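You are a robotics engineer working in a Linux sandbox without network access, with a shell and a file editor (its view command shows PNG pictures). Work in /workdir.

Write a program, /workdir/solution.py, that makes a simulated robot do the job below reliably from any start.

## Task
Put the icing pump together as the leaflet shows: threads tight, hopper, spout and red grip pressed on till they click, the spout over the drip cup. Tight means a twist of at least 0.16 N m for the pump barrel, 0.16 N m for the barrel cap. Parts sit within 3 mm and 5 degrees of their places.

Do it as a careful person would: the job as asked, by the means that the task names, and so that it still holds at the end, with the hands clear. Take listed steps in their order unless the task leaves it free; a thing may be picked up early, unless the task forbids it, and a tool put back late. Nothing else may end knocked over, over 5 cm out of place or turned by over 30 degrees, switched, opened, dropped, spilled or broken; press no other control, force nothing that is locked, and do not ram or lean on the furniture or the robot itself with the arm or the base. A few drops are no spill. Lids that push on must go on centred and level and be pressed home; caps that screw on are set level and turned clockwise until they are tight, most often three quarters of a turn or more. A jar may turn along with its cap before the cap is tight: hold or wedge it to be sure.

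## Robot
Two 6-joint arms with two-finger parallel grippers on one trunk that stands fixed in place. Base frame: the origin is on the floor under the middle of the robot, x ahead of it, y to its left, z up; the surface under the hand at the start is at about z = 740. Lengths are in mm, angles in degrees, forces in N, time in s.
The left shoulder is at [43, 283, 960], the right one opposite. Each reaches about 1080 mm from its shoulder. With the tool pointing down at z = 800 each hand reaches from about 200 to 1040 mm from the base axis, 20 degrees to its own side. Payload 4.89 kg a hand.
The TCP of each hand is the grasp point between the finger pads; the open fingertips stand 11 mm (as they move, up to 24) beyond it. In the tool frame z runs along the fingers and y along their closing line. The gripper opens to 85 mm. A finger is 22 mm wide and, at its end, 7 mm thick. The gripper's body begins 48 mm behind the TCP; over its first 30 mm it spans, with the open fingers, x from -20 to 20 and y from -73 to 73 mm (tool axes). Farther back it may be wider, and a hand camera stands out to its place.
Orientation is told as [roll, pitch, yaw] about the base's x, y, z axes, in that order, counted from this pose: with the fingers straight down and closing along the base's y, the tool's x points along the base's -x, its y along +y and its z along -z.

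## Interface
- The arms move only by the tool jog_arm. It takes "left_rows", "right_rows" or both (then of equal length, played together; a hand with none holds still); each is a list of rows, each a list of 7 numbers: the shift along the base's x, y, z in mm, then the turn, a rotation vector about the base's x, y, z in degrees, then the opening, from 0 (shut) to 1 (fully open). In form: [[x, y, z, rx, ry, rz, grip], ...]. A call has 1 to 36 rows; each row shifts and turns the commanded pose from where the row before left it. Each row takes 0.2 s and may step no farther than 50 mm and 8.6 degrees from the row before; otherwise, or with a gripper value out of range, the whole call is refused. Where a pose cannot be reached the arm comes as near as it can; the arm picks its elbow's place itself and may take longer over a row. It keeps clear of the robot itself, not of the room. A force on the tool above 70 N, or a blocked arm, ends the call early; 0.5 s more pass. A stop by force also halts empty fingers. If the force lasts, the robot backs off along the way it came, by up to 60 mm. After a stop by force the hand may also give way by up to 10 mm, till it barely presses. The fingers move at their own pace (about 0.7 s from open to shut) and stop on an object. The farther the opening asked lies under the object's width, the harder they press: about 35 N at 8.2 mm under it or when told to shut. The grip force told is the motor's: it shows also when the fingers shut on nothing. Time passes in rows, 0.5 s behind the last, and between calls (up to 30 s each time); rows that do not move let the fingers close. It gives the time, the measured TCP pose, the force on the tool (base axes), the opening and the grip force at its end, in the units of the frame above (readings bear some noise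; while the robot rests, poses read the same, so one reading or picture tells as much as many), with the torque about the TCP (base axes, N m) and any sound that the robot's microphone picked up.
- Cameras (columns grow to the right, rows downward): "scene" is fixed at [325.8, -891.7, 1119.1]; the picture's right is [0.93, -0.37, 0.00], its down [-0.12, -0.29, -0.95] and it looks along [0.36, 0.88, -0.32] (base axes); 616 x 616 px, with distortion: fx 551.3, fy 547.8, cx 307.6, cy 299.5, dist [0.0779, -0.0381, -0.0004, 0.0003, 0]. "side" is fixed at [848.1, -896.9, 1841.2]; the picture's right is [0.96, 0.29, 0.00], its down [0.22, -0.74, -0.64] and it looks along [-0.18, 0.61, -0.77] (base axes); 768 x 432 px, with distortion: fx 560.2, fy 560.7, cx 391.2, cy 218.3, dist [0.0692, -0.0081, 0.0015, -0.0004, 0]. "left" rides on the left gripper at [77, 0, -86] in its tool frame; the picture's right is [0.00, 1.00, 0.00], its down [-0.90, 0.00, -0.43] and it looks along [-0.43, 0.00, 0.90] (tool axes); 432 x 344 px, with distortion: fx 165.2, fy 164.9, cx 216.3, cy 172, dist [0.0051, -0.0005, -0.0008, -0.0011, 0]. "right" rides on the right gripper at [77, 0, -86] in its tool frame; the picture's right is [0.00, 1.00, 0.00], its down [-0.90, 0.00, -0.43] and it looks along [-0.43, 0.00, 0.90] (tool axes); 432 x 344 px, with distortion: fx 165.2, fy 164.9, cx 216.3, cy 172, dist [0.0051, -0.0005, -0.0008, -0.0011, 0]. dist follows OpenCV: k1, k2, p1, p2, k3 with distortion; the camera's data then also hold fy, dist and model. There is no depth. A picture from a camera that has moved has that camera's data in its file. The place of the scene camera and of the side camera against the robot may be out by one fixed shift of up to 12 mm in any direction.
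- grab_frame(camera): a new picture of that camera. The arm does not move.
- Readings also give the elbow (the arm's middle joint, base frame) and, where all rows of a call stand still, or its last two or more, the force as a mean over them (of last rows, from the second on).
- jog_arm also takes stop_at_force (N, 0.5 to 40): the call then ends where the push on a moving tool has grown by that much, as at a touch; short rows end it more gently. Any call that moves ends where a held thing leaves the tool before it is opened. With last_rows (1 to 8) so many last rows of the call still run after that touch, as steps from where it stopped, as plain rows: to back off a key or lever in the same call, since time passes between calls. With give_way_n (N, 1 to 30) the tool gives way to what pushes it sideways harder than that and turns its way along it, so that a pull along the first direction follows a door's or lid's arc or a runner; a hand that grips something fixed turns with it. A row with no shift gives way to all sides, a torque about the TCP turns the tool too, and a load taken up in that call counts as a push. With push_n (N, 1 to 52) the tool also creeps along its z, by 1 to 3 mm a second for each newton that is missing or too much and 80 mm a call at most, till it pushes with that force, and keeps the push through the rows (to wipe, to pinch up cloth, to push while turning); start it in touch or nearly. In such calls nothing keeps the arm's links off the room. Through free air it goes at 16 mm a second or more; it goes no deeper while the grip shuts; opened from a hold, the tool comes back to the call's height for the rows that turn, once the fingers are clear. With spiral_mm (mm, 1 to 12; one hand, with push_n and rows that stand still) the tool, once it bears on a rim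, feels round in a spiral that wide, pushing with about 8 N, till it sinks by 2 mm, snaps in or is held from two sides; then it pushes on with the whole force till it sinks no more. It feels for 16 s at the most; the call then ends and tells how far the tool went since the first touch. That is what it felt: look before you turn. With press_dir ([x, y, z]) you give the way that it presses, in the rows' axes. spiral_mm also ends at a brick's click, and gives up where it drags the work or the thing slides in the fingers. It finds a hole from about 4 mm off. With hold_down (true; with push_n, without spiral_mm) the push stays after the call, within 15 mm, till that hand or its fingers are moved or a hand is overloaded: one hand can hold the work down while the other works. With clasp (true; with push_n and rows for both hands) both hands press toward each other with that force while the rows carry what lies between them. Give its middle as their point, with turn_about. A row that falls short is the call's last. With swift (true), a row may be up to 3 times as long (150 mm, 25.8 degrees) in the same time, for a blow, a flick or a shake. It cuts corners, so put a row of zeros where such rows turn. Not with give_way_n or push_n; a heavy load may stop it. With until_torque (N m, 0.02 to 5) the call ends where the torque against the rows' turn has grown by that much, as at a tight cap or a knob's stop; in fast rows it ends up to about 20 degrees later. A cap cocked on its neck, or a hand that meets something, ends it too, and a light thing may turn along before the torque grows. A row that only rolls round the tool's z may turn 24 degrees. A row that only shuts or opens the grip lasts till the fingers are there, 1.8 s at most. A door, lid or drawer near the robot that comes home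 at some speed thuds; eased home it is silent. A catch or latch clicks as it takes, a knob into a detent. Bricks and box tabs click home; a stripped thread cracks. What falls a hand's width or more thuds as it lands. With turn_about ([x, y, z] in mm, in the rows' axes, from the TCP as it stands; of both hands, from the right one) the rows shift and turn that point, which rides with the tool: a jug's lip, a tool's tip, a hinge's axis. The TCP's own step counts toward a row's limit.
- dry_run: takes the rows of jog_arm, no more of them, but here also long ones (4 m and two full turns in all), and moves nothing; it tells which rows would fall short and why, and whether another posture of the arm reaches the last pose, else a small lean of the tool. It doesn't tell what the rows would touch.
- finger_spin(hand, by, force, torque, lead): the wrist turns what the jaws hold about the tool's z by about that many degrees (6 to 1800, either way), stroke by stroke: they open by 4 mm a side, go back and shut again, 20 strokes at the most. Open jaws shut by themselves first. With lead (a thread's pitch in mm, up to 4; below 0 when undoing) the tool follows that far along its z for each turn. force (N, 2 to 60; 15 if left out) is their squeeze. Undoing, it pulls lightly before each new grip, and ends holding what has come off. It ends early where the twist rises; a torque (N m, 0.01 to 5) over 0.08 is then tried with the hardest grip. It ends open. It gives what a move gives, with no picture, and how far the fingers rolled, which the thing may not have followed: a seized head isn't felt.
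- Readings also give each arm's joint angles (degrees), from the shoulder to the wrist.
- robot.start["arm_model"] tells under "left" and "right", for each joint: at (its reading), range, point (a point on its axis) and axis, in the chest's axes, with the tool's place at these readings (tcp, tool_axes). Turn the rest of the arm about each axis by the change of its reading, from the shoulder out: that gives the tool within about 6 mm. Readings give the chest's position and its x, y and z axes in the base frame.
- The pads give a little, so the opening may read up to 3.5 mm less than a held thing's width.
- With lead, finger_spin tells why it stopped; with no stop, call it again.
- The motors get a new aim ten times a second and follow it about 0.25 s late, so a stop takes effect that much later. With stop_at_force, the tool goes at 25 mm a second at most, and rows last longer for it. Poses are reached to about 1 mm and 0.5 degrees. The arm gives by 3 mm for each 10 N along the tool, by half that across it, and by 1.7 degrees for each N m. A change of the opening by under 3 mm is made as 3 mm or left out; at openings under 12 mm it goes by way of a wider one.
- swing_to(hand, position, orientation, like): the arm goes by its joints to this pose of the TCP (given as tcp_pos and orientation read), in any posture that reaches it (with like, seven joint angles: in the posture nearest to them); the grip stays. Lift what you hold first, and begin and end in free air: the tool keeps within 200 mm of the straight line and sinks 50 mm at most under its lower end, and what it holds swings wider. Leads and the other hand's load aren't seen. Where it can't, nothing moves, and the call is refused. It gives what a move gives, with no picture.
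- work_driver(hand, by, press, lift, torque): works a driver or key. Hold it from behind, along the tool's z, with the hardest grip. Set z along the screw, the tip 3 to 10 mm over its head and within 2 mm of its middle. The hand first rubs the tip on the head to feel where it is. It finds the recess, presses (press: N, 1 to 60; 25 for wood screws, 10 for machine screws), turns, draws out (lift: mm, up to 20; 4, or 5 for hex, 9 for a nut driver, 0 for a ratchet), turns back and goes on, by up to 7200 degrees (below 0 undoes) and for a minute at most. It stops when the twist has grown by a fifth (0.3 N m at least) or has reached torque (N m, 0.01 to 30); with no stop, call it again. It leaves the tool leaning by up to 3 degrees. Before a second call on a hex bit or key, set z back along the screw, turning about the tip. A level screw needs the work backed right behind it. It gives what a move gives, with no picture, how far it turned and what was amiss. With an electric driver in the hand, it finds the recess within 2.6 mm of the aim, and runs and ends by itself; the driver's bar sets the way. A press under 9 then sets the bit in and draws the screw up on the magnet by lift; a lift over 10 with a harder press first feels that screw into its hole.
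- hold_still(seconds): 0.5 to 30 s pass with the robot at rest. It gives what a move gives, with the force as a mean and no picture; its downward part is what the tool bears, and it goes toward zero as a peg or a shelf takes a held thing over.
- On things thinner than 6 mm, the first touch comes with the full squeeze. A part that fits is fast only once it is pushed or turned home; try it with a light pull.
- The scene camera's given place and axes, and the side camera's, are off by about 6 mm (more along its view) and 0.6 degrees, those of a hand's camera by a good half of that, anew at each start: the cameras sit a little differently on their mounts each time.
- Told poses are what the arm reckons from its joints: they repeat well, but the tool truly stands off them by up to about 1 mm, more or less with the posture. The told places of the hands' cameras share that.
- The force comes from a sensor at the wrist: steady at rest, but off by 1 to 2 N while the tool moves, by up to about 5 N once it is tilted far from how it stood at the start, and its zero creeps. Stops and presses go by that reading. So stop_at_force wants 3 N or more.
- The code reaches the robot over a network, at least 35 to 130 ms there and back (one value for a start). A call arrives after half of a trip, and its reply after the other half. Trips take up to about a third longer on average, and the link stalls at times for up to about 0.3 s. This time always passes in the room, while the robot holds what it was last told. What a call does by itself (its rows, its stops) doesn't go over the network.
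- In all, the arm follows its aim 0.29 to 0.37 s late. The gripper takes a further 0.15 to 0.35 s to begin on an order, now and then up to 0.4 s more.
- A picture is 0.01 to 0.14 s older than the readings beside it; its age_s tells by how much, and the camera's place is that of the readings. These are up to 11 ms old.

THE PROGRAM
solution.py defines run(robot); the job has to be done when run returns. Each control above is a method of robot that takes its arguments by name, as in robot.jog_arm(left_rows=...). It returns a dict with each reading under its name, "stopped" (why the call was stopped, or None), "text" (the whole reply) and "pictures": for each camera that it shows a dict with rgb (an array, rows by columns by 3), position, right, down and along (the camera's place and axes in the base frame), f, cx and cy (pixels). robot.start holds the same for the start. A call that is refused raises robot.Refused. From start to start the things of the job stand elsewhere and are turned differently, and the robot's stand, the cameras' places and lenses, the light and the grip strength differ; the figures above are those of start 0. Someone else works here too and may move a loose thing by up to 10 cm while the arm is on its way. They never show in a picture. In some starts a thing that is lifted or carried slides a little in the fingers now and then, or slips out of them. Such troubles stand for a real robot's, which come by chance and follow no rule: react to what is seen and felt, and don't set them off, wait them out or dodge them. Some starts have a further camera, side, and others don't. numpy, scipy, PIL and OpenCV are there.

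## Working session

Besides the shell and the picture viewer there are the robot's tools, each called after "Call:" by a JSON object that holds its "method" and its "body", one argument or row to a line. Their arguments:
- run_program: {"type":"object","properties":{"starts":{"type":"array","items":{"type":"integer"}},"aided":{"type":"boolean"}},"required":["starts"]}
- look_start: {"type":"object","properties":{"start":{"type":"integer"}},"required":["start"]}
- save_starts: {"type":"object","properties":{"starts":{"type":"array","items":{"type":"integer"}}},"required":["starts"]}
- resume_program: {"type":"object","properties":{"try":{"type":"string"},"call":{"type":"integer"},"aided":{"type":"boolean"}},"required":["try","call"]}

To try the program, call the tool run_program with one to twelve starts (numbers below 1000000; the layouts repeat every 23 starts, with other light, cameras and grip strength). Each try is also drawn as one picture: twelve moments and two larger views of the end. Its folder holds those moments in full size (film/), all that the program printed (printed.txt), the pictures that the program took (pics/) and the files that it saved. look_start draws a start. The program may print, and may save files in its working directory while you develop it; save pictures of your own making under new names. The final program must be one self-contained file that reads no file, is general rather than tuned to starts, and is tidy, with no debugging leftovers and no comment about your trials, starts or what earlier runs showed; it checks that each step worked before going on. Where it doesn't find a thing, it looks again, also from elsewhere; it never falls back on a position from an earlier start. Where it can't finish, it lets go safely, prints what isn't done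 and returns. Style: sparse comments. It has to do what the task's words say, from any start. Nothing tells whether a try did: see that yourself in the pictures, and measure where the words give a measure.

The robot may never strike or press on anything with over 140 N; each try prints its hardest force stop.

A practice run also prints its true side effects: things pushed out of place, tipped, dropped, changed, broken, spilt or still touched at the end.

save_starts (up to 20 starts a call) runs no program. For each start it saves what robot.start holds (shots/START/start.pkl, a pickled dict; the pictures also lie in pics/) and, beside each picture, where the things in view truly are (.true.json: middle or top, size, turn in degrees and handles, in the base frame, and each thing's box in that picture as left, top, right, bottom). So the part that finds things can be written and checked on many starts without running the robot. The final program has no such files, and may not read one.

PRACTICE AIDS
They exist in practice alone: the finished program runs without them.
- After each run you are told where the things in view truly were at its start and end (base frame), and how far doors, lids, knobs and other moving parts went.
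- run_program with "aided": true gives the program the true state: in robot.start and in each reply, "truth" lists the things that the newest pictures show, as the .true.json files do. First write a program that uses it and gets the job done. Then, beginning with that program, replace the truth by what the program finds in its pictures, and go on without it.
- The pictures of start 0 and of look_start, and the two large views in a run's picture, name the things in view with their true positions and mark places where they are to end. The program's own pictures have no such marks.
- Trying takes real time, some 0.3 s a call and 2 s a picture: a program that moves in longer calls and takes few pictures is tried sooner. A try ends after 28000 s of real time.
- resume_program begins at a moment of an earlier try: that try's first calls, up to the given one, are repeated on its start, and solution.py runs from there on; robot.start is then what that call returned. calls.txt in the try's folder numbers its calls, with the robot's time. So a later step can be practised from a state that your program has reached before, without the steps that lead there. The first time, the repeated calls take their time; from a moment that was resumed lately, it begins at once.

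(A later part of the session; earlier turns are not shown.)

Call:
{"method": "run_program", "body": {
  "starts": [0,24,25],
  "aided": true
}}

```text
start 0: the program ran to its end; ended at 1285 s after 460 calls; force stops 0; side effects: none; picture: runs/016_start0/film.png
truly, at the start (base frame, mm): pump base middle [648.0, 61.0, 777.0], turned 172.0 degrees; inlet valve middle [495.0, 190.0, 759.0], turned 120.0 degrees; outlet valve middle [705.0, 233.0, 769.0], turned -131.0 degrees; gasket ring middle [659.0, 299.0, 754.0], turned -21.0 degrees; hopper lid middle [540.0, 406.0, 765.0], turned 24.0 degrees; drip cup middle [739.0, 289.0, 765.0], turned 168.0 degrees; piston middle [665.0, -238.0, 800.0], turned 37.0 degrees; stroke collar middle [519.0, -317.0, 747.0], turned -147.0 degrees; hopper middle [738.0, 432.0, 794.0], turned -167.0 degrees; pump barrel middle [549.0, -217.0, 771.0], turned -31.0 degrees; barrel cap middle [727.0, -416.0, 756.0], turned 110.0 degrees; plunger grip middle [618.0, -473.0, 755.0], turned -81.0 degrees; spout middle [850.0, -316.0, 758.0], turned 11.0 degrees; barrel board middle [675.0, -280.0, 756.0], turned -90.0 degrees; hopper board middle [678.0, 325.0, 751.0], turned -89.0 degrees
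truly, at the end (base frame, mm): pump base middle [648.0, 61.0, 777.0], turned 172.0 degrees; inlet valve middle [720.0, 20.0, 809.0], turned -93.0 degrees; outlet valve middle [559.0, 43.0, 809.0], turned 166.0 degrees; gasket ring middle [720.0, 21.0, 794.0], turned 57.0 degrees; hopper lid middle [722.0, 20.0, 895.0], turned -133.0 degrees; drip cup middle [570.0, 119.0, 773.0], turned 51.0 degrees; piston middle [634.0, 33.0, 850.0], turned -8.0 degrees; stroke collar middle [634.0, 33.0, 878.0], turned -127.0 degrees; hopper middle [721.0, 20.0, 843.0], turned 34.0 degrees; pump barrel middle [634.0, 33.0, 828.0], turned 110.0 degrees; barrel cap middle [634.0, 33.0, 863.0], turned -69.0 degrees; plunger grip middle [634.0, 33.0, 903.0], turned 116.0 degrees; spout middle [564.0, 76.0, 830.0], turned 172.0 degrees; hopper board middle [678.0, 325.0, 751.0], turned -89.0 degrees
.   1.26]
  [393 p117 1129s] heard snap
  [393 p117 1129s] pushed 24 2 869.10 9.90
  [397 p118 1134s] sits spout [565.6  76.5 829.5] t1 {err [ 1.6  0.5 -0.5] 1} False 0.41 [ 0.32 -0.08 -0.4 ] 1.25 1.91
  [397 p118 1134s] ===== hopper
  [406 p121 1157s] base base [647.4  61.4 780.4] t0 {err [-0.6  0.4  3.4] 0} 0.52 [-0.76 -0.56]
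  [412 p124 1172s] track hopper [737.6 431.4 794.2] t0 {err [-0.4 -0.6  0.2] 0} [0.50 0.50 0.24 0.13 0.08 0.07] True
  [412 p124 1172s] plan left [-11.90 [4.80 60 88 -42 None 0] 20.80 True 0.00 180.00 [720.22  20.45 800.31] 0.02]
  [415 p125 1180s] pre-grasp hopper [737.8 431.4 794.2] t0 {err [-0.2 -0.6  0.2] 0} 0.41 [0.17 0.02 0.  ]
  [418 p125 1187s] gripped 4.80 32.40
  [422 p126 1196s] hover base base [648.2  61.7 780.4] t0 {err [0.2 0.7 3.4] 0} 0.58 [0.89 0.35] 0.99
  [422 p126 1196s] in hand hopper [721.1  20.9 894.3] t0 {err [-0.9 -1.1  1.3] 0} 0.27 0.37 [ 0.63 -0.03 -0.44] [ 0.01 -0.37  0.  ] 1.41
  [424 p126 1202s] down 0.21 [-0.06  0.13]
  [430 p126 1213s] touch [0.48 1.11 0.07]
  [431 p126 1216s] heard snap
  [431 p126 1216s] pushed 24 3 900.40 78.40
  [432 p126 1217s] stopped stopped in row 4 (left hand): the held thing left the tool; the commanded pose is now the measured one
  [434 p127 1218s] sits hopper [721.   20.5 844.1] t0 {err [0.  0.5 1.1] 0} False 0.37 [-0.78 -0.27  0.95] 1.26 0.12
  [434 p127 1218s] ===== lid
  [441 p130 1235s] track lid [540.  405.4 764.9] t0 {err [-0.  -0.6 -0.1] 0} [0.50 0.50 0.13 0.12 0.11 0.10] True
  [441 p130 1235s] plan left [-9.00 [19.60 13 30 0 None 0] 35.60 True 0.00 180.00 [720.22  20.48 880.01] 0.02]
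  [444 p131 1245s] pre-grasp lid [539.7 405.8 764.9] t0 {err [-0.3 -0.2 -0.1] 0} 0.60 [-0.23  0.39 -0.  ]
  [447 p131 1251s] gripped 19.50 34.40
  [451 p132 1261s] hover base base [648.6  61.4 780.4] t0 {err [0.6 0.4 3.4] 0} 0.49 [ 1.23 -0.  ] 1.23
  [451 p132 1261s] in hand lid [719.1  19.5 922.9] t0 {err [ 0.1 -0.5 -1.1] 0} 0.38 0.46 [-0.55 -0.04  1.29] [ 0.01  0.02 -0.  ] 1.42
  [453 p132 1265s] down 4.95 [-0.09  0.3 ]
  [454 p132 1272s] stopped stopped in row 3 (left hand): it sank and bears again, or is held from two sides; the commanded pose is now the measured one
  [456 p132 1275s] SPIRAL stopped in row 3 (left hand): it sank and bears again, or is held from two sides; the commanded pose is now the measured one -0.05 [-1.88  0.15]
  [459 p133 1278s] sits lid [721.4  20.2 894.7] t0 {err [-0.6  0.2 -0.3] 0} False 0.39 [-1.2   0.25 -0.3 ] 1.27 0.45
The pump is assembled. cpu 114

start 24: the program ran to its end; ended at 1232 s after 447 calls; force stops 0; side effects: none; picture: runs/016_start24/film.png
truly, at the start (base frame, mm): pump base middle [694.0, -16.0, 777.0], turned -92.0 degrees; inlet valve middle [638.0, 172.0, 769.0], turned 166.0 degrees; outlet valve middle [807.0, 274.0, 769.0], turned 98.0 degrees; gasket ring middle [676.0, 263.0, 754.0], turned 26.0 degrees; hopper lid middle [569.0, 311.0, 761.0], turned 8.0 degrees; drip cup middle [762.0, 166.0, 765.0], turned -13.0 degrees; piston middle [802.0, -268.0, 800.0], turned 35.0 degrees; stroke collar middle [565.0, -407.0, 751.0], turned 98.0 degrees; hopper middle [757.0, 416.0, 794.0], turned -47.0 degrees; pump barrel middle [723.0, -493.0, 762.0], turned -114.0 degrees; barrel cap middle [646.0, -193.0, 756.0], turned 81.0 degrees; plunger grip middle [936.0, -281.0,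 755.0], turned 75.0 degrees; spout middle [889.0, -426.0, 757.0], turned 147.0 degrees; barrel board middle [725.0, -330.0, 756.0], turned -90.0 degrees; hopper board middle [730.0, 294.0, 751.0], turned -89.0 degrees
truly, at the end (base frame, mm): pump base middle [694.0, -16.0, 777.0], turned -92.0 degrees; inlet valve middle [726.0, 62.0, 809.0], turned -179.0 degrees; outlet valve middle [721.0, -101.0, 809.0], turned -119.0 degrees; gasket ring middle [727.0, 61.0, 794.0], turned 109.0 degrees; hopper lid middle [726.0, 61.0, 895.0], turned -80.0 degrees; drip cup middle [645.0, -99.0, 773.0], turned 144.0 degrees; piston middle [724.0, -26.0, 850.0], turned 50.0 degrees; stroke collar middle [723.0, -27.0, 878.0], turned -57.0 degrees; hopper middle [726.0, 61.0, 843.0], turned -92.0 degrees; pump barrel middle [723.0, -27.0, 828.0], turned -175.0 degrees; barrel cap middle [723.0, -27.0, 863.0], turned -4.0 degrees; plunger grip middle [724.0, -26.0, 903.0], turned -57.0 degrees; spout middle [688.0, -101.0, 830.0], turned -92.0 degrees
1073s] gripped 10.10 44.80
  [379 p112 1081s] hover base base [693.3 -16.2 780.4] t0 {err [-0.7 -0.2  3.4] 0} 0.58 [ 0.09 -0.11] 0.28
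  [379 p112 1081s] in hand spout [ 686.  -100.1  890.5] t0 {err [-1.  -0.1  1.5] 0} 0.34 0.42 [ 1.09 -0.05 -1.48] [-0.01 -0.21 -0.01] 2.01
  [381 p112 1088s] down -0.22 [-0.73  0.66]
  [382 p112 1090s] heard snap
  [382 p112 1090s] pushed 24 2 868.70 10.10
  [387 p113 1097s] sits spout [ 687.7 -101.3  829.3] t0 {err [-0.3 -0.3 -0.7] 0} False 0.53 [ 0.02  0.21 -0.4 ] 0.59 0.65
  [387 p113 1097s] ===== hopper
  [395 p116 1120s] base base [693.3 -15.5 780.4] t0 {err [-0.7  0.5  3.4] 0} 0.58 [0.15 0.57]
  [401 p119 1135s] track hopper [757.1 415.9 794.1] t0 {err [ 0.1 -0.1  0.1] 0} [0.55 0.55 0.28 0.11 0.07 0.08] True
  [401 p119 1135s] plan left [-11.80 [4.80 60 88 -42 None 0] 20.80 True 0.00 180.00 [726.22  61.29 800.28] 0.02]
  [404 p120 1142s] pre-grasp hopper [757.3 415.8 794.2] t0 {err [ 0.3 -0.2  0.2] 0} 0.48 [ 0.16 -0.07  0.  ]
  [407 p120 1148s] gripped 5.10 42.40
  [411 p121 1156s] hover base base [693.4 -14.1 780.4] t0 {err [-0.6  1.9  3.4] 0} 0.49 [0.07 1.42] 1.45
  [411 p121 1156s] in hand hopper [726.8  61.  895.1] t1 {err [-0.2 -1.   0.1] 1} 0.29 0.32 [-0.06 -0.02 -0.36] [ 0.01 -0.29  0.  ] 0.70
  [413 p121 1162s] down -0.02 [ 0.21 -0.04]
  [419 p121 1174s] touch [-0.15  0.31 -0.2 ]
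  [420 p121 1176s] heard snap
  [420 p121 1176s] pushed 24 3 900.10 77.50
  [421 p121 1177s] stopped stopped in row 4 (left hand): the held thing left the tool; the commanded pose is now the measured one
  [423 p122 1179s] sits hopper [726.6  61.5 844. ] t0 {err [0.6 0.5 1. ] 0} False 0.47 [0.08 0.29 0.9 ] 1.00 0.43
  [423 p122 1179s] ===== lid
  [430 p125 1194s] track lid [569.8 311.2 759.8] t10 {err [ 0.8  0.2 -1.2] 0} [0.59 0.59 0.23 0.23 0.20 0.23] False
  [430 p125 1194s] plan left [-8.90 [19.60 13 30 0 None 0] 35.60 True 0.00 169.67 [726.24  61.29 879.98] 0.02]
  [433 p126 1202s] pre-grasp lid [569.4 311.1 759.9] t11 {err [ 0.4  0.1 -1.1] 1} 0.62 [-0.29 -0.02  0.14]
  [436 p126 1208s] gripped 19.60 44.70
  [440 p127 1216s] hover base base [692.9 -14.3 780.4] t0 {err [-1.1  1.7  3.4] 0} 0.53 [-0.44  1.25] 1.47
  [440 p127 1216s] in hand lid [725.3  61.2 924.7] t0 {err [ 0.3  0.2 -1.3] 0} 0.56 0.58 [ 0.24  0.   -0.12] [-0.    0.02 -0.  ] 0.28
  [442 p127 1221s] down -1.17 [ 0.41 -0.22]
  [445 p128 1224s] sits lid [725.8  61.6 893.9] t1 {err [-0.2  0.6 -1.1] 1} False 0.58 [-0.12 -0.49 -1.13] 1.28 0.70
The pump is assembled. cpu 111

start 25: the program ran to its end; ended at 1697 s after 625 calls; force stops 0; side effects: none; picture: runs/016_start25/film.png
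truly, at the start (base frame, mm): pump base middle [662.0, 87.0, 777.0], turned 0.0 degrees; inlet valve middle [609.0, 203.0, 750.0], turned 39.0 degrees; outlet valve middle [721.0, 284.0, 769.0], turned -53.0 degrees; gasket ring middle [701.0, 370.0, 754.0], turned -89.0 degrees; hopper lid middle [524.0, 382.0, 755.0], turned -6.0 degrees; drip cup middle [797.0, 311.0, 765.0], turned -89.0 degrees; piston middle [696.0, -136.0, 800.0], turned -167.0 degrees; stroke collar middle [608.0, -195.0, 757.0], turned 145.0 degrees; hopper middle [793.0, 495.0, 794.0], turned -134.0 degrees; pump barrel middle [902.0, -183.0, 761.0], turned -97.0 degrees; barrel cap middle [828.0, -232.0, 758.0], turned 117.0 degrees; plunger grip middle [643.0, -415.0, 755.0], turned 41.0 degrees; spout middle [756.0, -378.0, 758.0], turned -80.0 degrees; barrel board middle [726.0, -227.0, 756.0], turned -89.0 degrees; hopper board middle [711.0, 385.0, 751.0], turned -89.0 degrees
truly, at the end (base frame, mm): pump base middle [662.0, 87.0, 777.0], turned 0.0 degrees; inlet valve middle [583.0, 116.0, 809.0], turned 119.0 degrees; outlet valve middle [747.0, 117.0, 809.0], turned 54.0 degrees; gasket ring middle [584.0, 115.0, 794.0], turned -7.0 degrees; hopper lid middle [584.0, 116.0, 895.0], turned 0.0 degrees; drip cup middle [747.0, 41.0, 773.0], turned 102.0 degrees; piston middle [672.0, 117.0, 850.0], turned -92.0 degrees; stroke collar middle [672.0, 117.0, 878.0], turned -79.0 degrees; hopper middle [584.0, 116.0, 843.0], turned -140.0 degrees; pump barrel middle [672.0, 117.0, 828.0], turned -73.0 degrees; barrel cap middle [672.0, 117.0, 863.0], turned 143.0 degrees; plunger grip middle [672.0, 117.0, 903.0], turned -150.0 degrees; spout middle [747.0, 85.0, 830.0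], turned 1.0 degrees; hopper board middle [711.0, 385.0, 751.0], turned -89.0 degrees
0 36.00
  [560 p170 1543s] hover base base [661.9  88.4 780.4] t0 {err [-0.1  1.4  3.4] 0} 0.61 [-0.16  1.2 ] 1.24
  [560 p170 1543s] in hand spout [746.9  86.1 888.6] t0 {err [-0.1  1.1 -1.4] 0} 0.36 0.39 [ 0.15 -0.03  0.73] [-0.01  0.01 -0.  ] 0.76
  [562 p170 1550s] down -0.50 [0.09 0.89]
  [563 p170 1552s] heard snap
  [563 p170 1552s] pushed 24 2 869.30 10.10
  [567 p171 1557s] sits spout [746.8  85.7 830.2] t0 {err [-0.2  0.7  0.2] 0} False 0.45 [-0.09  0.17  0.33] 0.48 0.14
  [567 p171 1557s] ===== hopper
  [574 p174 1578s] base base [661.9  85.9 780.4] t0 {err [-0.1 -1.1  3.4] 0} 0.56 [-0.12 -1.29]
  [580 p177 1595s] track hopper [793.8 494.3 794.1] t0 {err [ 0.8 -0.7  0.1] 0} [0.57 0.57 0.29 0.28 0.26 0.08] True
  [580 p177 1595s] plan left [-11.80 [4.80 60 88 -42 None 0] 20.80 True 0.00 180.00 [583.74 115.35 800.28] 0.01]
  [583 p178 1607s] pre-grasp hopper [793.5 494.4 794.1] t0 {err [ 0.5 -0.6  0.1] 0} 0.50 [-0.22  0.07  0.  ]
  [586 p178 1613s] gripped 5.00 34.00
  [590 p179 1622s] hover base base [662.6  85.6 780.4] t0 {err [ 0.6 -1.4  3.4] 0} 0.56 [ 0.64 -0.22] 1.27
  [590 p179 1622s] in hand hopper [583.3 115.9 893.2] t0 {err [-0.7 -1.1  0.2] 0} 0.41 0.46 [-0.55 -0.02  0.64] [ 0.01 -0.29  0.  ] 0.94
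  [592 p179 1628s] down 0.57 [-0.19  0.56]
  [598 p179 1640s] touch [-0.21  0.05 -0.2 ]
  [599 p179 1642s] heard snap
  [599 p179 1642s] pushed 24 3 900.70 78.10
  [600 p179 1643s] stopped stopped in row 4 (left hand): the held thing left the tool; the commanded pose is now the measured one
  [602 p180 1644s] sits hopper [584.3 115.5 842.9] t0 {err [ 0.3 -0.5 -0.1] 0} False 0.44 [ 0.77  0.18 -0.19] 0.60 0.30
  [602 p180 1644s] ===== lid
  [609 p183 1660s] track lid [524.4 381.5 753.2] t0 {err [ 0.4 -0.5 -1.8] 0} [0.57 0.57 0.57 0.15 0.13 0.15] False
  [609 p183 1660s] plan left [-9.00 [19.60 13 30 0 None 0] 35.60 True 0.00 179.81 [583.72 115.35 879.98] 0.01]
  [612 p184 1669s] pre-grasp lid [524.4 381.7 753.3] t1 {err [ 0.4 -0.3 -1.7] 1} 0.63 [0.07 0.11 0.06]
  [615 p184 1675s] gripped 19.40 35.70
  [619 p185 1683s] hover base base [661.   86.2 780.4] t0 {err [-1.  -0.8  3.4] 0} 0.55 [-0.91  0.3 ] 1.09
  [619 p185 1683s] in hand lid [583.9 115.5 926.1] t3 {err [-0.1 -0.5 -1.9] -0} 0.26 0.58 [ 0.06 -0.01 -1.84] [ 0.    2.59 -0.  ] 3.95
  [619 p185 1683s] SLID
  [621 p185 1688s] down -0.33 [0.46 0.18]
  [624 p186 1691s] sits lid [583.9 115.1 894.3] t1 {err [-0.1 -0.9 -0.7] 1} False 0.63 [ 0.37 -0.25 -0.68] 0.76 0.54
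The pump is assembled. cpu 143
```

View /workdir/runs/016_start0/film.png

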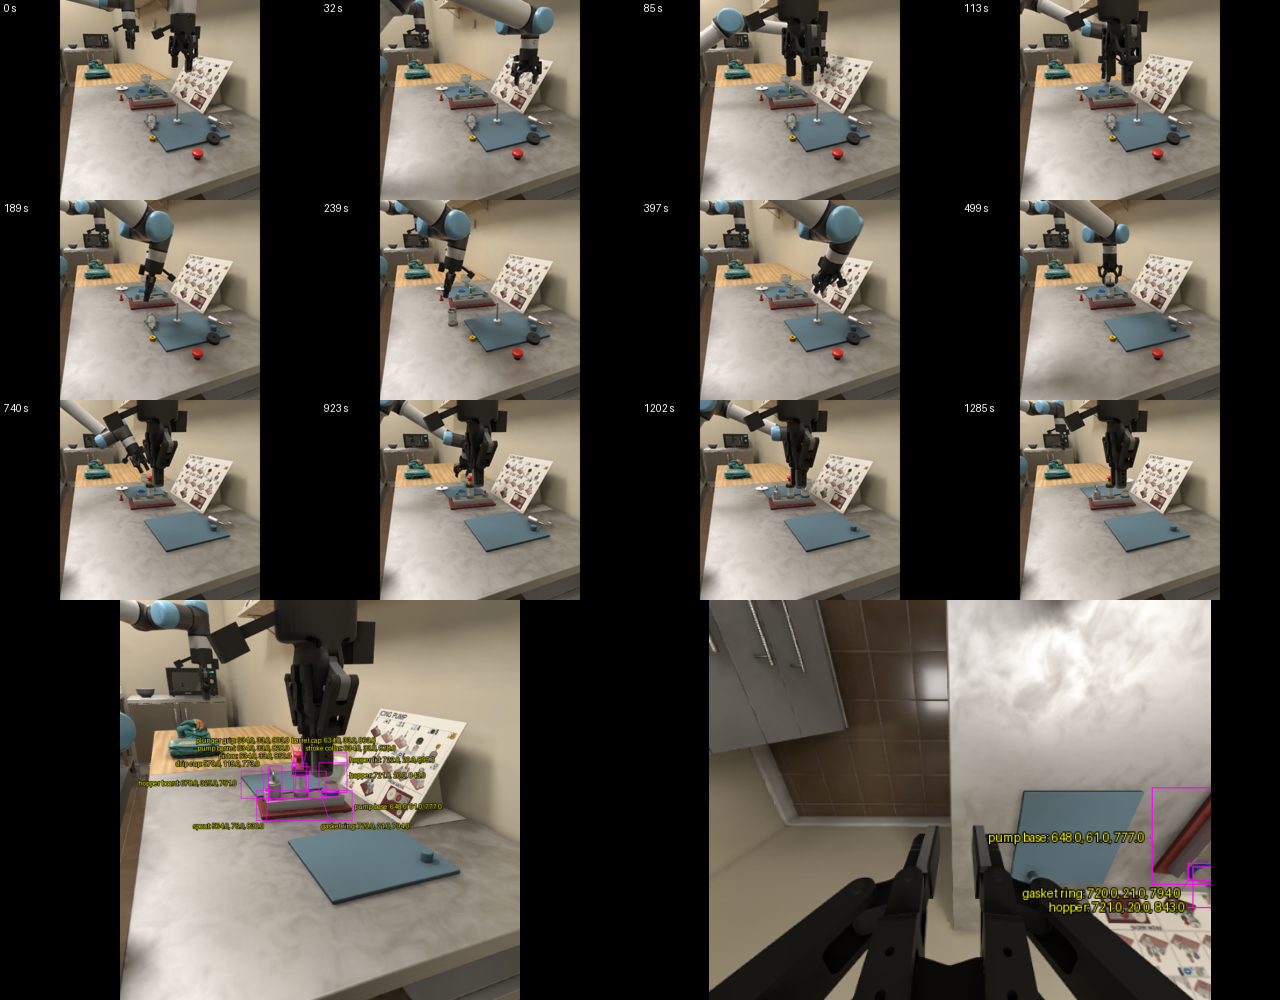

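```bash
cd /workdir; cp solution.py tmp/sol_016.py; cut -c1-200 runs/016_start25/printed.txt | grep -v neighbour | head -150
```

```text
  [34 p16 74s] flat base [662.4  86.2 782.9] t0 {err [ 0.4 -0.8  5.9] 0} 0.47
  [34 p16 74s] flat leaflet [993.7  77.3 871.5] t0 {err [-0.3 -2.7 -1.5] 0} 0.53
  [50 p24 112s] calibrated base [662.4  86.1 780.5] t0 {err [ 0.4 -0.9  3.5] 0} 0.69 [ 0.11 -0.32  2.59] [ 0.09  0.04 -0.2 ]
  [67 p32 156s] calibrated base [661.9  87.2 780.4] t0 {err [-0.1  0.2  3.4] 0} 0.68 [ 1.02 -2.53 -3.4 ] [ 0.03 -0.23 -0.11]
  [67 p32 156s] flat barrel board [ 726.4 -226.2  755.7] t0 {err [ 0.4  0.8 -0.3] 0} 0.62
  [67 p32 156s] flat hopper board [712.2 384.4 750.7] t0 {err [ 1.2 -0.6 -0.3] 0} 0.62
  [67 p32 156s] guess ring [701.8 368.9 754.3] t0 {err [ 0.8 -1.1  0.3] 0} [0.84 0.31 0.28 0.28 0.28 0.25]
  [67 p32 156s] guess collar [ 608.7 -194.5  756.9] t0 {err [ 0.7  0.5 -0.1] 0} [0.73 0.72 0.27 0.26 0.24 0.23]
  [67 p32 156s] guess outlet valve [721.6 283.3 768.9] t0 {err [ 0.6 -0.7 -0.1] 0} [0.52 0.51 0.25 0.24 0.14 0.11]
  [67 p32 156s] guess grip [ 643.6 -414.9  755. ] t0 {err [ 0.6  0.1 -0. ] 0} [0.80 0.79 0.79 0.43 0.42 0.35]
  [67 p32 156s] guess inlet valve [609.2 202.2 750.9] t104 {err [ 0.2 -0.8  0.9] 1} [0.55 0.30 0.29 0.27 0.19 0.09]
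  [67 p32 156s] guess cap [ 828.4 -231.1  757.9] t0 {err [ 0.4  0.9 -0.1] 0} [0.83 0.44 0.31 0.14 0.10 0.05]
  [67 p32 156s] guess lid [524.6 381.8 755. ] t0 {err [ 0.6 -0.2 -0. ] 0} [0.49 0.19 0.17 0.17 0.14 0.12]
  [67 p32 156s] guess hopper [793.9 494.4 794.1] t0 {err [ 0.9 -0.6  0.1] 0} [0.52 0.21 0.20 0.10 0.10 0.08]
  [67 p32 156s] guess cup [797.6 310.7 765. ] t0 {err [ 0.6 -0.3  0. ] 0} [0.80 0.47 0.45 0.43 0.42 0.34]
  [67 p32 156s] guess piston [ 696.2 -135.6  799.7] t0 {err [ 0.2  0.4 -0.3] 0} [0.67 0.40 0.17 0.17 0.04 0.04]
  [67 p32 156s] guess barrel [ 901.6 -182.8  762.3] t92 {err [-0.4  0.2  1.3] -0} [0.40 0.31 0.20 0.18 0.17 0.16]
  [67 p32 156s] guess spout [ 756.4 -377.5  756.2] t112 {err [ 0.4  0.5 -1.8] -2} [0.50 0.23 0.19 0.17 0.14 0.09]
  [67 p32 156s] ===== barrel
  [73 p35 198s] track barrel [ 902.7 -182.5  760.7] t93 {err [ 0.7  0.5 -0.3] 1} [0.42 0.42 0.20 0.18 0.15 0.26] False
  [73 p35 198s] plan right [0.20 [40 17 75 0 None 0] 56 False 60.00 146.98 [ 500. -320.  740.] 0.00]
  [76 p36 205s] pre-grasp barrel [ 902.2 -182.3  760.7] t93 {err [ 0.2  0.7 -0.3] 1} 0.48 [-0.52  0.22 -0.27]
  [79 p36 212s] gripped 38.50 36.20
  [82 p36 217s] heard thud
  [82 p36 217s] stopped stopped in row 6 (right hand): the held thing left the tool; the commanded pose is now the measured one
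barrel: the barrel slipped out
  [90 p39 231s] track barrel [ 855.1 -190.5  768.5] t92 {err [ 1.1  0.5 -0.5] 2} [0.00 0.36 0.23 0.13 0.04 0.14] False
  [96 p42 245s] track barrel [ 854.6 -190.4  769.1] t91 {err [0.6 0.6 0.1] 1} [0.43 0.43 0.22 0.19 0.11 0.20] False
  [96 p42 245s] plan right [6.10 [40 17 75 0 None 0] 49 False 55.00 144.49 [ 500. -320.  740.] 0.00]
  [99 p43 254s] pre-grasp barrel [ 853.6 -190.4  769.5] t90 {err [-0.4  0.6  0.5] 0} 0.53 [-0.9  -0.18  0.16]
  [102 p43 261s] gripped 38.50 36.00
  [106 p44 270s] in hand barrel [ 500.  -319.5  817.8] t1 {err [-0.   0.5 -0.2] -0} 0.54 0.61 [ 0.18  0.02 -0.1 ] [0.01 0.72 0.02] 1.03
  [108 p44 275s] set down barrel [ 499.6 -319.5  777.4] t0 {err [-0.4  0.5 -0.6] -1} [-0.43  0.5  -0.03]
  [117 p47 295s] track barrel [ 499.8 -319.5  777.5] t0 {err [-0.2  0.5  0.5] 0} [0.56 0.55 0.31 0.22 0.18 0.32] True
  [117 p47 295s] plan right [-12.00 [40 17 75 0 None 0] 56 True 0.00 180.00 [671.61 117.29 796.  ] 0.01]
  [120 p48 304s] pre-grasp barrel [ 500.1 -319.6  777.5] t0 {err [0.1 0.4 0.5] 0} 0.44 [ 0.24 -0.1   0.  ]
  [123 p48 311s] gripped 39.60 34.70
  [127 p49 320s] hover base base [661.7  88.  780.4] t0 {err [-0.3  1.   3.4] 0} 0.62 [-0.19  0.77] 0.93
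  [127 p49 320s] in hand barrel [670.6 117.3 860.6] t0 {err [-0.4  1.3  0.6] 0} 0.34 0.40 [ 0.56 -0.01 -1.28] [-0.   0.1 -0. ] 1.43
  [129 p49 324s] down -0.01 [ 0.07 -0.22]
  [132 p49 395s] spun None 950.00 -3.18 60.10
  [133 p49 422s] spun the twist at the wrist rose to the torque asked for 1078.00 -3.48 59.80
  [136 p50 425s] sits barrel [671.3 117.4 828.7] t1 {err [-0.7  0.4  0.7] 1} False 0.47 [-0.48  0.44  1.19] 1.23 0.54
  [136 p50 425s] ===== piston
  [143 p53 442s] track piston [ 696.1 -135.5  799.7] t0 {err [ 0.1  0.5 -0.3] 0} [0.69 0.68 0.40 0.05 0.04 0.12] True
  [143 p53 442s] plan right [-7.60 [7.80 17 99 0 None 0] 23.80 True 0.00 180.00 [671.61 117.29 800.  ] 0.01]
  [146 p54 451s] pre-grasp piston [ 696.2 -135.9  799.7] t0 {err [ 0.2  0.1 -0.3] 0} 0.45 [ 0.12 -0.39  0.  ]
  [149 p54 458s] gripped 7.90 35.60
  [153 p55 465s] hover base base [661.5  87.  780.4] t0 {err [-0.5  0.   3.4] 0} 0.64 [-0.38 -0.18] 0.71
  [153 p55 465s] in hand piston [670.5 116.  937.1] t1 {err [-1.5  1.   1.1] 0} 0.34 0.39 [ 1.08 -0.06 -1.5 ] [ 0.02 -0.82  0.  ] 2.94
  [156 p55 476s] down -0.10 [ 0.25 -0.67]
  [160 p56 481s] sits piston [671.8 116.9 851.5] t1 {err [-0.2  0.9  1.5] 1} False 0.21 [-0.67 -0.79  1.72] 1.77 1.03
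  [160 p56 481s] ===== cap
  [167 p59 499s] track cap [ 826.2 -238.2  757.9] t0 {err [ 0.2  0.8 -0.1] 0} [0.80 0.80 0.44 0.24 0.18 0.44] True
  [167 p59 499s] plan right [-9.40 [49.60 0 16 0 None 0] 65.60 True 0.00 180.00 [671.6  117.29 861.  ] 0.01]
  [171 p60 512s] pre-grasp cap [ 826.1 -238.1  757.9] t0 {err [ 0.1  0.9 -0.1] 0} 0.59 [-0.1   0.14 -0.  ]
  [174 p60 519s] gripped 48.20 35.30
  [178 p61 528s] hover base base [661.6  88.4 780.4] t0 {err [-0.4  1.4  3.4] 0} 0.61 [-0.31  1.21] 1.32
  [178 p61 528s] in hand cap [672.  117.8 929.5] t0 {err [-1.   0.8 -0.5] 0} 0.55 0.57 [-0.33 -0.01  0.06] [-0.   -0.28  0.  ] 0.37
  [180 p61 535s] down 0.19 [0.02 0.45]
  [183 p61 606s] spun None 910.00 -4.23 71.60
  [184 p61 633s] spun the twist at the wrist rose to the torque asked for 1038.00 -5.23 72.00
  [187 p62 636s] sits cap [671.8 117.1 862.6] t0 {err [-0.2  0.1 -0.4] 0} False 0.54 [ 0.2  -0.22 -0.37] 0.45 0.32
  [187 p62 636s] ===== collar
  [194 p65 653s] track collar [ 608.3 -194.3  756.9] t0 {err [ 0.3  0.7 -0.1] 0} [0.75 0.75 0.26 0.25 0.23 0.74] True
  [194 p65 653s] plan right [-2.80 [23.60 0 14 0 None 0] 39.60 True 0.00 180.00 [671.6  117.29 871.  ] 0.01]
  [197 p66 664s] pre-grasp collar [ 608.1 -194.2  756.9] t0 {err [ 0.1  0.8 -0.1] 0} 0.56 [-0.23  0.17  0.  ]
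  [200 p66 670s] gripped 24.10 35.10
  [204 p67 678s] hover base base [662.3  87.7 780.4] t0 {err [0.3 0.7 3.4] 0} 0.58 [0.38 0.48] 0.95
  [204 p67 678s] in hand collar [671.8 117.1 927.9] t0 {err [-0.2  1.1 -0.1] 0} 0.59 0.60 [-0.15 -0.    0.06] [-0.    0.03  0.  ] 0.18
  [206 p67 685s] down 0.20 [ 0.09 -0.57]
  [209 p68 688s] sits collar [672.  117.3 878.7] t1 {err [0.  0.3 0.7] 1} False 0.59 [0.37 0.03 0.79] 0.90 0.54
  [209 p68 688s] ===== grip
  [216 p71 707s] track grip [ 643.  -414.6  755. ] t0 {err [ 0.   0.4 -0. ] 0} [0.86 0.87 0.87 0.87 0.86 0.27] True
  [216 p71 707s] plan right [-12.00 [35.80 15 25 0 None 0] 51.80 True 0.00 180.00 [671.6  117.29 889.3 ] 0.01]
  [219 p72 715s] pre-grasp grip [ 643.2 -415.   755. ] t0 {err [ 0.2 -0.  -0. ] 0} 0.62 [ 0.19 -0.41  0.  ]
  [222 p72 721s] gripped 35.60 36.50
  [226 p73 731s] hover base base [662.1  87.7 780.4] t0 {err [0.1 0.7 3.4] 0} 0.60 [0.15 0.47] 0.73
  [226 p73 731s] in hand grip [672.1 117.  936.4] t1 {err [-0.9  1.   0.4] 1} 0.42 0.50 [-0.49  0.01 -0.19] [-0.   -0.95 -0.  ] 0.61
  [228 p73 736s] down -0.40 [0.26 0.1 ]
  [234 p73 747s] touch [-0.29  0.21 -0.65]
  [235 p73 749s] heard snap
  [235 p73 749s] pushed 24 1 941.20 0.00
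  [238 p74 752s] sits grip [671.6 117.4 902.5] t0 {err [-0.4  0.4 -0.5] 0} False 0.46 [-0.    0.12 -0.47] 0.48 0.08
  [238 p74 752s] ===== inlet valve
  [245 p77 773s] base base [662.1  85.9 780.4] t0 {err [ 0.1 -1.1  3.4] 0} 0.59 [ 0.2  -1.26]
  [251 p80 786s] track inlet valve [609.4 201.9 750.3] t103 {err [ 0.4 -1.1  0.3] -0} [0.64 0.65 0.24 0.17 0.17 0.10] False
  [251 p80 786s] plan left [16.10 [23.80 2 13 0 None 0] 39.80 False 105.00 177.90 [460.   278.37 754.33] 103.00]
  [254 p81 795s] pre-grasp inlet valve [609.3 202.  750.3] t103 {err [ 0.3 -1.   0.3] -0} 0.58 [-0.05  0.17  0.02]
  [257 p81 802s] gripped 24.10 35.90
  [261 p82 809s] in hand inlet valve [460.2 260.9 791.7] t104 {err [ 0.2 -0.1  1.7] 1} 0.38 0.42 [ 0.95  0.03 -1.76] [-0.    0.52 -0.  ] 2.06
  [263 p82 813s] set down inlet valve [460.1 259.4 750.2] t103 {err [ 0.1 -0.6  0.2] 0} [ 0.1  -0.58  0.15]
  [272 p85 832s] track inlet valve [467.5 259.1 750.2] t103 {err [ 0.5 -0.9  0.2] -0} [0.61 0.61 0.26 0.19 0.18 0.12] False
  [272 p85 832s] plan left [11.50 [23.80 2 13 0 None 0] 39.80 False 75.00 152.45 [460.   253.55 743.42] 20.00]
  [275 p86 840s] pre-grasp inlet valve [467.5 259.9 750. ] t103 {err [ 0.5 -0.1 -0. ] -0} 0.64 [ 0.07  0.72 -0.16]
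  [278 p86 846s] gripped 24.10 35.60
  [282 p87 857s] in hand inlet valve [460.8 258.1 801.4] t17 {err [-0.2 -0.9  0.4] -3} 0.28 0.56 [-0.27  0.04 -0.69] [0.   2.62 0.  ] 2.49
  [282 p87 857s] SLID
  [284 p87 861s] set down inlet valve [461.2 259.4 762.3] t20 {err [ 0.2 -1.6  1.3] -3} [ 1.24 -0.59  1.17]
  [293 p90 882s] track inlet valve [460.6 250.3 758.9] t0 {err [ 0.6 -0.7 -0.1] 0} [0.71 0.71 0.20 0.19 0.17 0.19] True
  [293 p90 882s] plan left [-2.90 [12.70 15 38 0 None 0] 28.70 True 0.00 180.00 [583.9  115.4  789.98] 0.01]
  [296 p91 893s] pre-grasp inlet valve [460.7 250.1 758.9] t0 {err [ 0.7 -0.9 -0.1] 0} 0.46 [ 0.13 -0.17  0.  ]
  [299 p91 900s] gripped 13.00 36.20
  [303 p92 906s] hover base base [661.6  86.  780.4] t0 {err [-0.4 -1.   3.4] 0} 0.57 [-0.54  0.12] 0.70
  [303 p92 906s] in hand inlet valve [585.5 116.7 851.4] t2 {err [ 2.5  1.7 -3.6] 2} 0.33 0.36 [-1.52 -0.01  3.76] [ 0.    2.25 -0.  ] 5.02
  [305 p92 912s] down -0.10 [0.09 0.16]
  [308 p93 916s] sits inlet valve [583.8 115.4 809.3] t0 {err [ 0.8 -0.6  0.3] 0} False 0.33 [-0.11 -0.01  0.49] 0.50 0.10
  [308 p93 916s] ===== outlet valve
  [315 p96 934s] track outlet valve [721.8 283.2 768.9] t0 {err [ 0.8 -0.8 -0.1] 0} [0.60 0.60 0.32 0.27 0.20 0.32] True
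  [315 p96 934s] plan left [0.00 [12 15 38 0 None 0] 28 True 0.00 180.00 [746.89 116.51 790.01] 0.01]
  [319 p97 949s] pre-grasp outlet valve [721.9 283.3 768.9] t0 {err [ 0.9 -0.7 -0.1] 0} 0.48 [ 0.11  0.09 -0.  ]
  [322 p97 955s] gripped 11.50 36.00
  [327 p98 968s] hover base base [662.7  86.7 780.4] t0 {err [ 0.7 -0.3  3.4] 0} 0.54 [0.62 0.78] 1.23
  [327 p98 968s] in hand outlet valve [746.8 116.  855.4] t1 {err [-0.2 -0.   0.4] -0} 0.21 0.35 [-0.8   0.01 -0.15] [-0.    0.75  0.  ] 1.31
  [329 p98 974s] down 0.00 [ 0.48 -0.81]
  [332 p99 977s] sits outlet valve [747.1 116.4 808.4] t0 {err [ 0.1 -0.6 -0.6] 0} False 0.30 [ 0.19 -0.12 -0.46] 0.53 0.15
  [332 p99 977s] ===== ring
  [339 p102 994s] track ring [701.6 369.1 754.3] t0 {err [ 0.6 -0.9  0.3] 0} [0.88 0.88 0.21 0.20 0.20 0.88] True
  [339 p102 994s] plan left [-4.60 [51.80 0 9 0 None 47.30] 67.80 True 0.00 180.00 [583.9  115.4  789.98] 0.01]
  [342 p103 1007s] pre-grasp ring [701.7 368.9 754.3] t0 {err [ 0.7 -1.1  0.3] 0} 0.68 [ 0.12 -0.15  0.  ]
  [345 p103 1014s] gripped 51.80 17.80
  [348 p103 1018s] stopped stopped in row 4 (left hand): the held thing left the tool; the commanded pose is now the measured one
ring: the ring slipped out
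  [356 p106 1035s] track ring [700.  368.4 754.3] t0 {err [ 1.  -0.6  0.3] 0} [0.35 0.85 0.25 0.22 0.17 0.84] True
  [362 p109 1049s] track ring [699.8 368.2 754.3] t0 {err [ 0.8 -0.8  0.3] 0} [0.86 0.86 0.21 0.20 0.18 0.86] True
  [362 p109 1049s] plan left [-4.50 [51.80 0 9 0 None 47.30] 67.80 True 0.00 180.00 [583.9  115.4  789.98] 0.01]
  [365 p110 1059s] pre-grasp ring [700.  368.2 754.3] t0 {err [ 1.  -0.8  0.3] 0} 0.71 [0.22 0.03 0.  ]
  [368 p110 1066s] gripped 51.80 17.20
  [372 p111 1074s] hover base base [661.6  85.9 780.4] t0 {err [-0.4 -1.1  3.4] 0} 0.56 [-0.5  -0.02] 0.56
  [372 p111 1074s] in hand ring [583.4 115.  853.7] t1 {err [ 0.4 -0.  -0.3] 1} 0.53 0.63 [ 0.25 -0.04  0.45] [ 0.   -1.23  0.  ] 1.09
  [374 p111 1082s] down 1.14 [ 0.3 -0.1]
  [377 p112 1085s] sits ring [584.  114.8 794.4] t0 {err [ 0.  -0.2  0.4] 0} False 0.61 [ 0.14 -0.56  0.07] 0.60 0.50
  [377 p112 1085s] ===== cup
  [384 p115 1102s] track cup [797.3 310.4 765.1] t0 {err [ 0.3 -0.6  0.1] 0} [0.85 0.85 0.44 0.25 0.16 0.43] True
  [384 p115 1102s] plan left [-10.60 [49 2 30 0 None 0] 65 True 0.00 180.00 [747.41  40.51 758.01] 0.01]
  [387 p116 1110s] pre-grasp cup [797.  310.3 765.1] t0 {err [-0.  -0.7  0.1] 0} 0.73 [-0.3  -0.17  0.  ]
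  [390 p116 1118s] gripped 48.20 35.40
  [394 p117 1128s] hover base base [662.4  86.2 780.4] t0 {err [ 0.4 -0.8  3.4] 0} 0.39 [0.26 0.27] 1.34
  [394 p117 1128s] in hand cup [747.7  39.6 801.5] t0 {err [-0.3 -0.4  0.5] 0} 0.36 0.41 [ 0.28 -0.04  0.02] [ 0.   -0.19  0.  ] 0.39
  [396 p117 1132s] down 0.11 [ 0.12 -0.22]
  [399 p118 1135s] sits cup [747.4  40.  773.2] t1 {err [ 0.4 -1.   0.2] 1} False 0.69 [ 0.08 -0.44  0.15] 0.49 0.53
  [399 p118 1135s] ===== spout
  [407 p121 1160s] base base [662.1  87.2 780.4] t0 {err [0.1 0.2 3.4] 0} 0.54 [-0.04  1.22]
  [413 p124 1177s] track spout [ 756.3 -377.4  757.3] t112 {err [ 0.3  0.6 -0.7] -2} [0.47 0.44 0.20 0.13 0.08 0.02] False
  [413 p124 1177s] plan right [10.00 [35.80 0 44 0 None 0] 51.80 False 55.00 123.12 [ 628.61 -200.03  750.  ] 0.00]
  [416 p125 1190s] pre-grasp spout [ 756.2 -378.3  757.5] t112 {err [ 0.2 -0.3 -0.5] -2} 0.43 [ 0.2  -0.53 -0.01]
  [419 p125 1197s] gripped 36.00 35.40
  [422 p125 1204s] stopped stopped in row 17 (right hand): the held thing left the tool; the commanded pose is now the measured one
spout: the spout slipped out
  [430 p128 1221s] track spout [ 551.4 -305.7  753.3] t99 {err [ 53.4 110.3   1.3] 9} [0.00 0.08 0.08 0.07 0.06 0.14] False
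```

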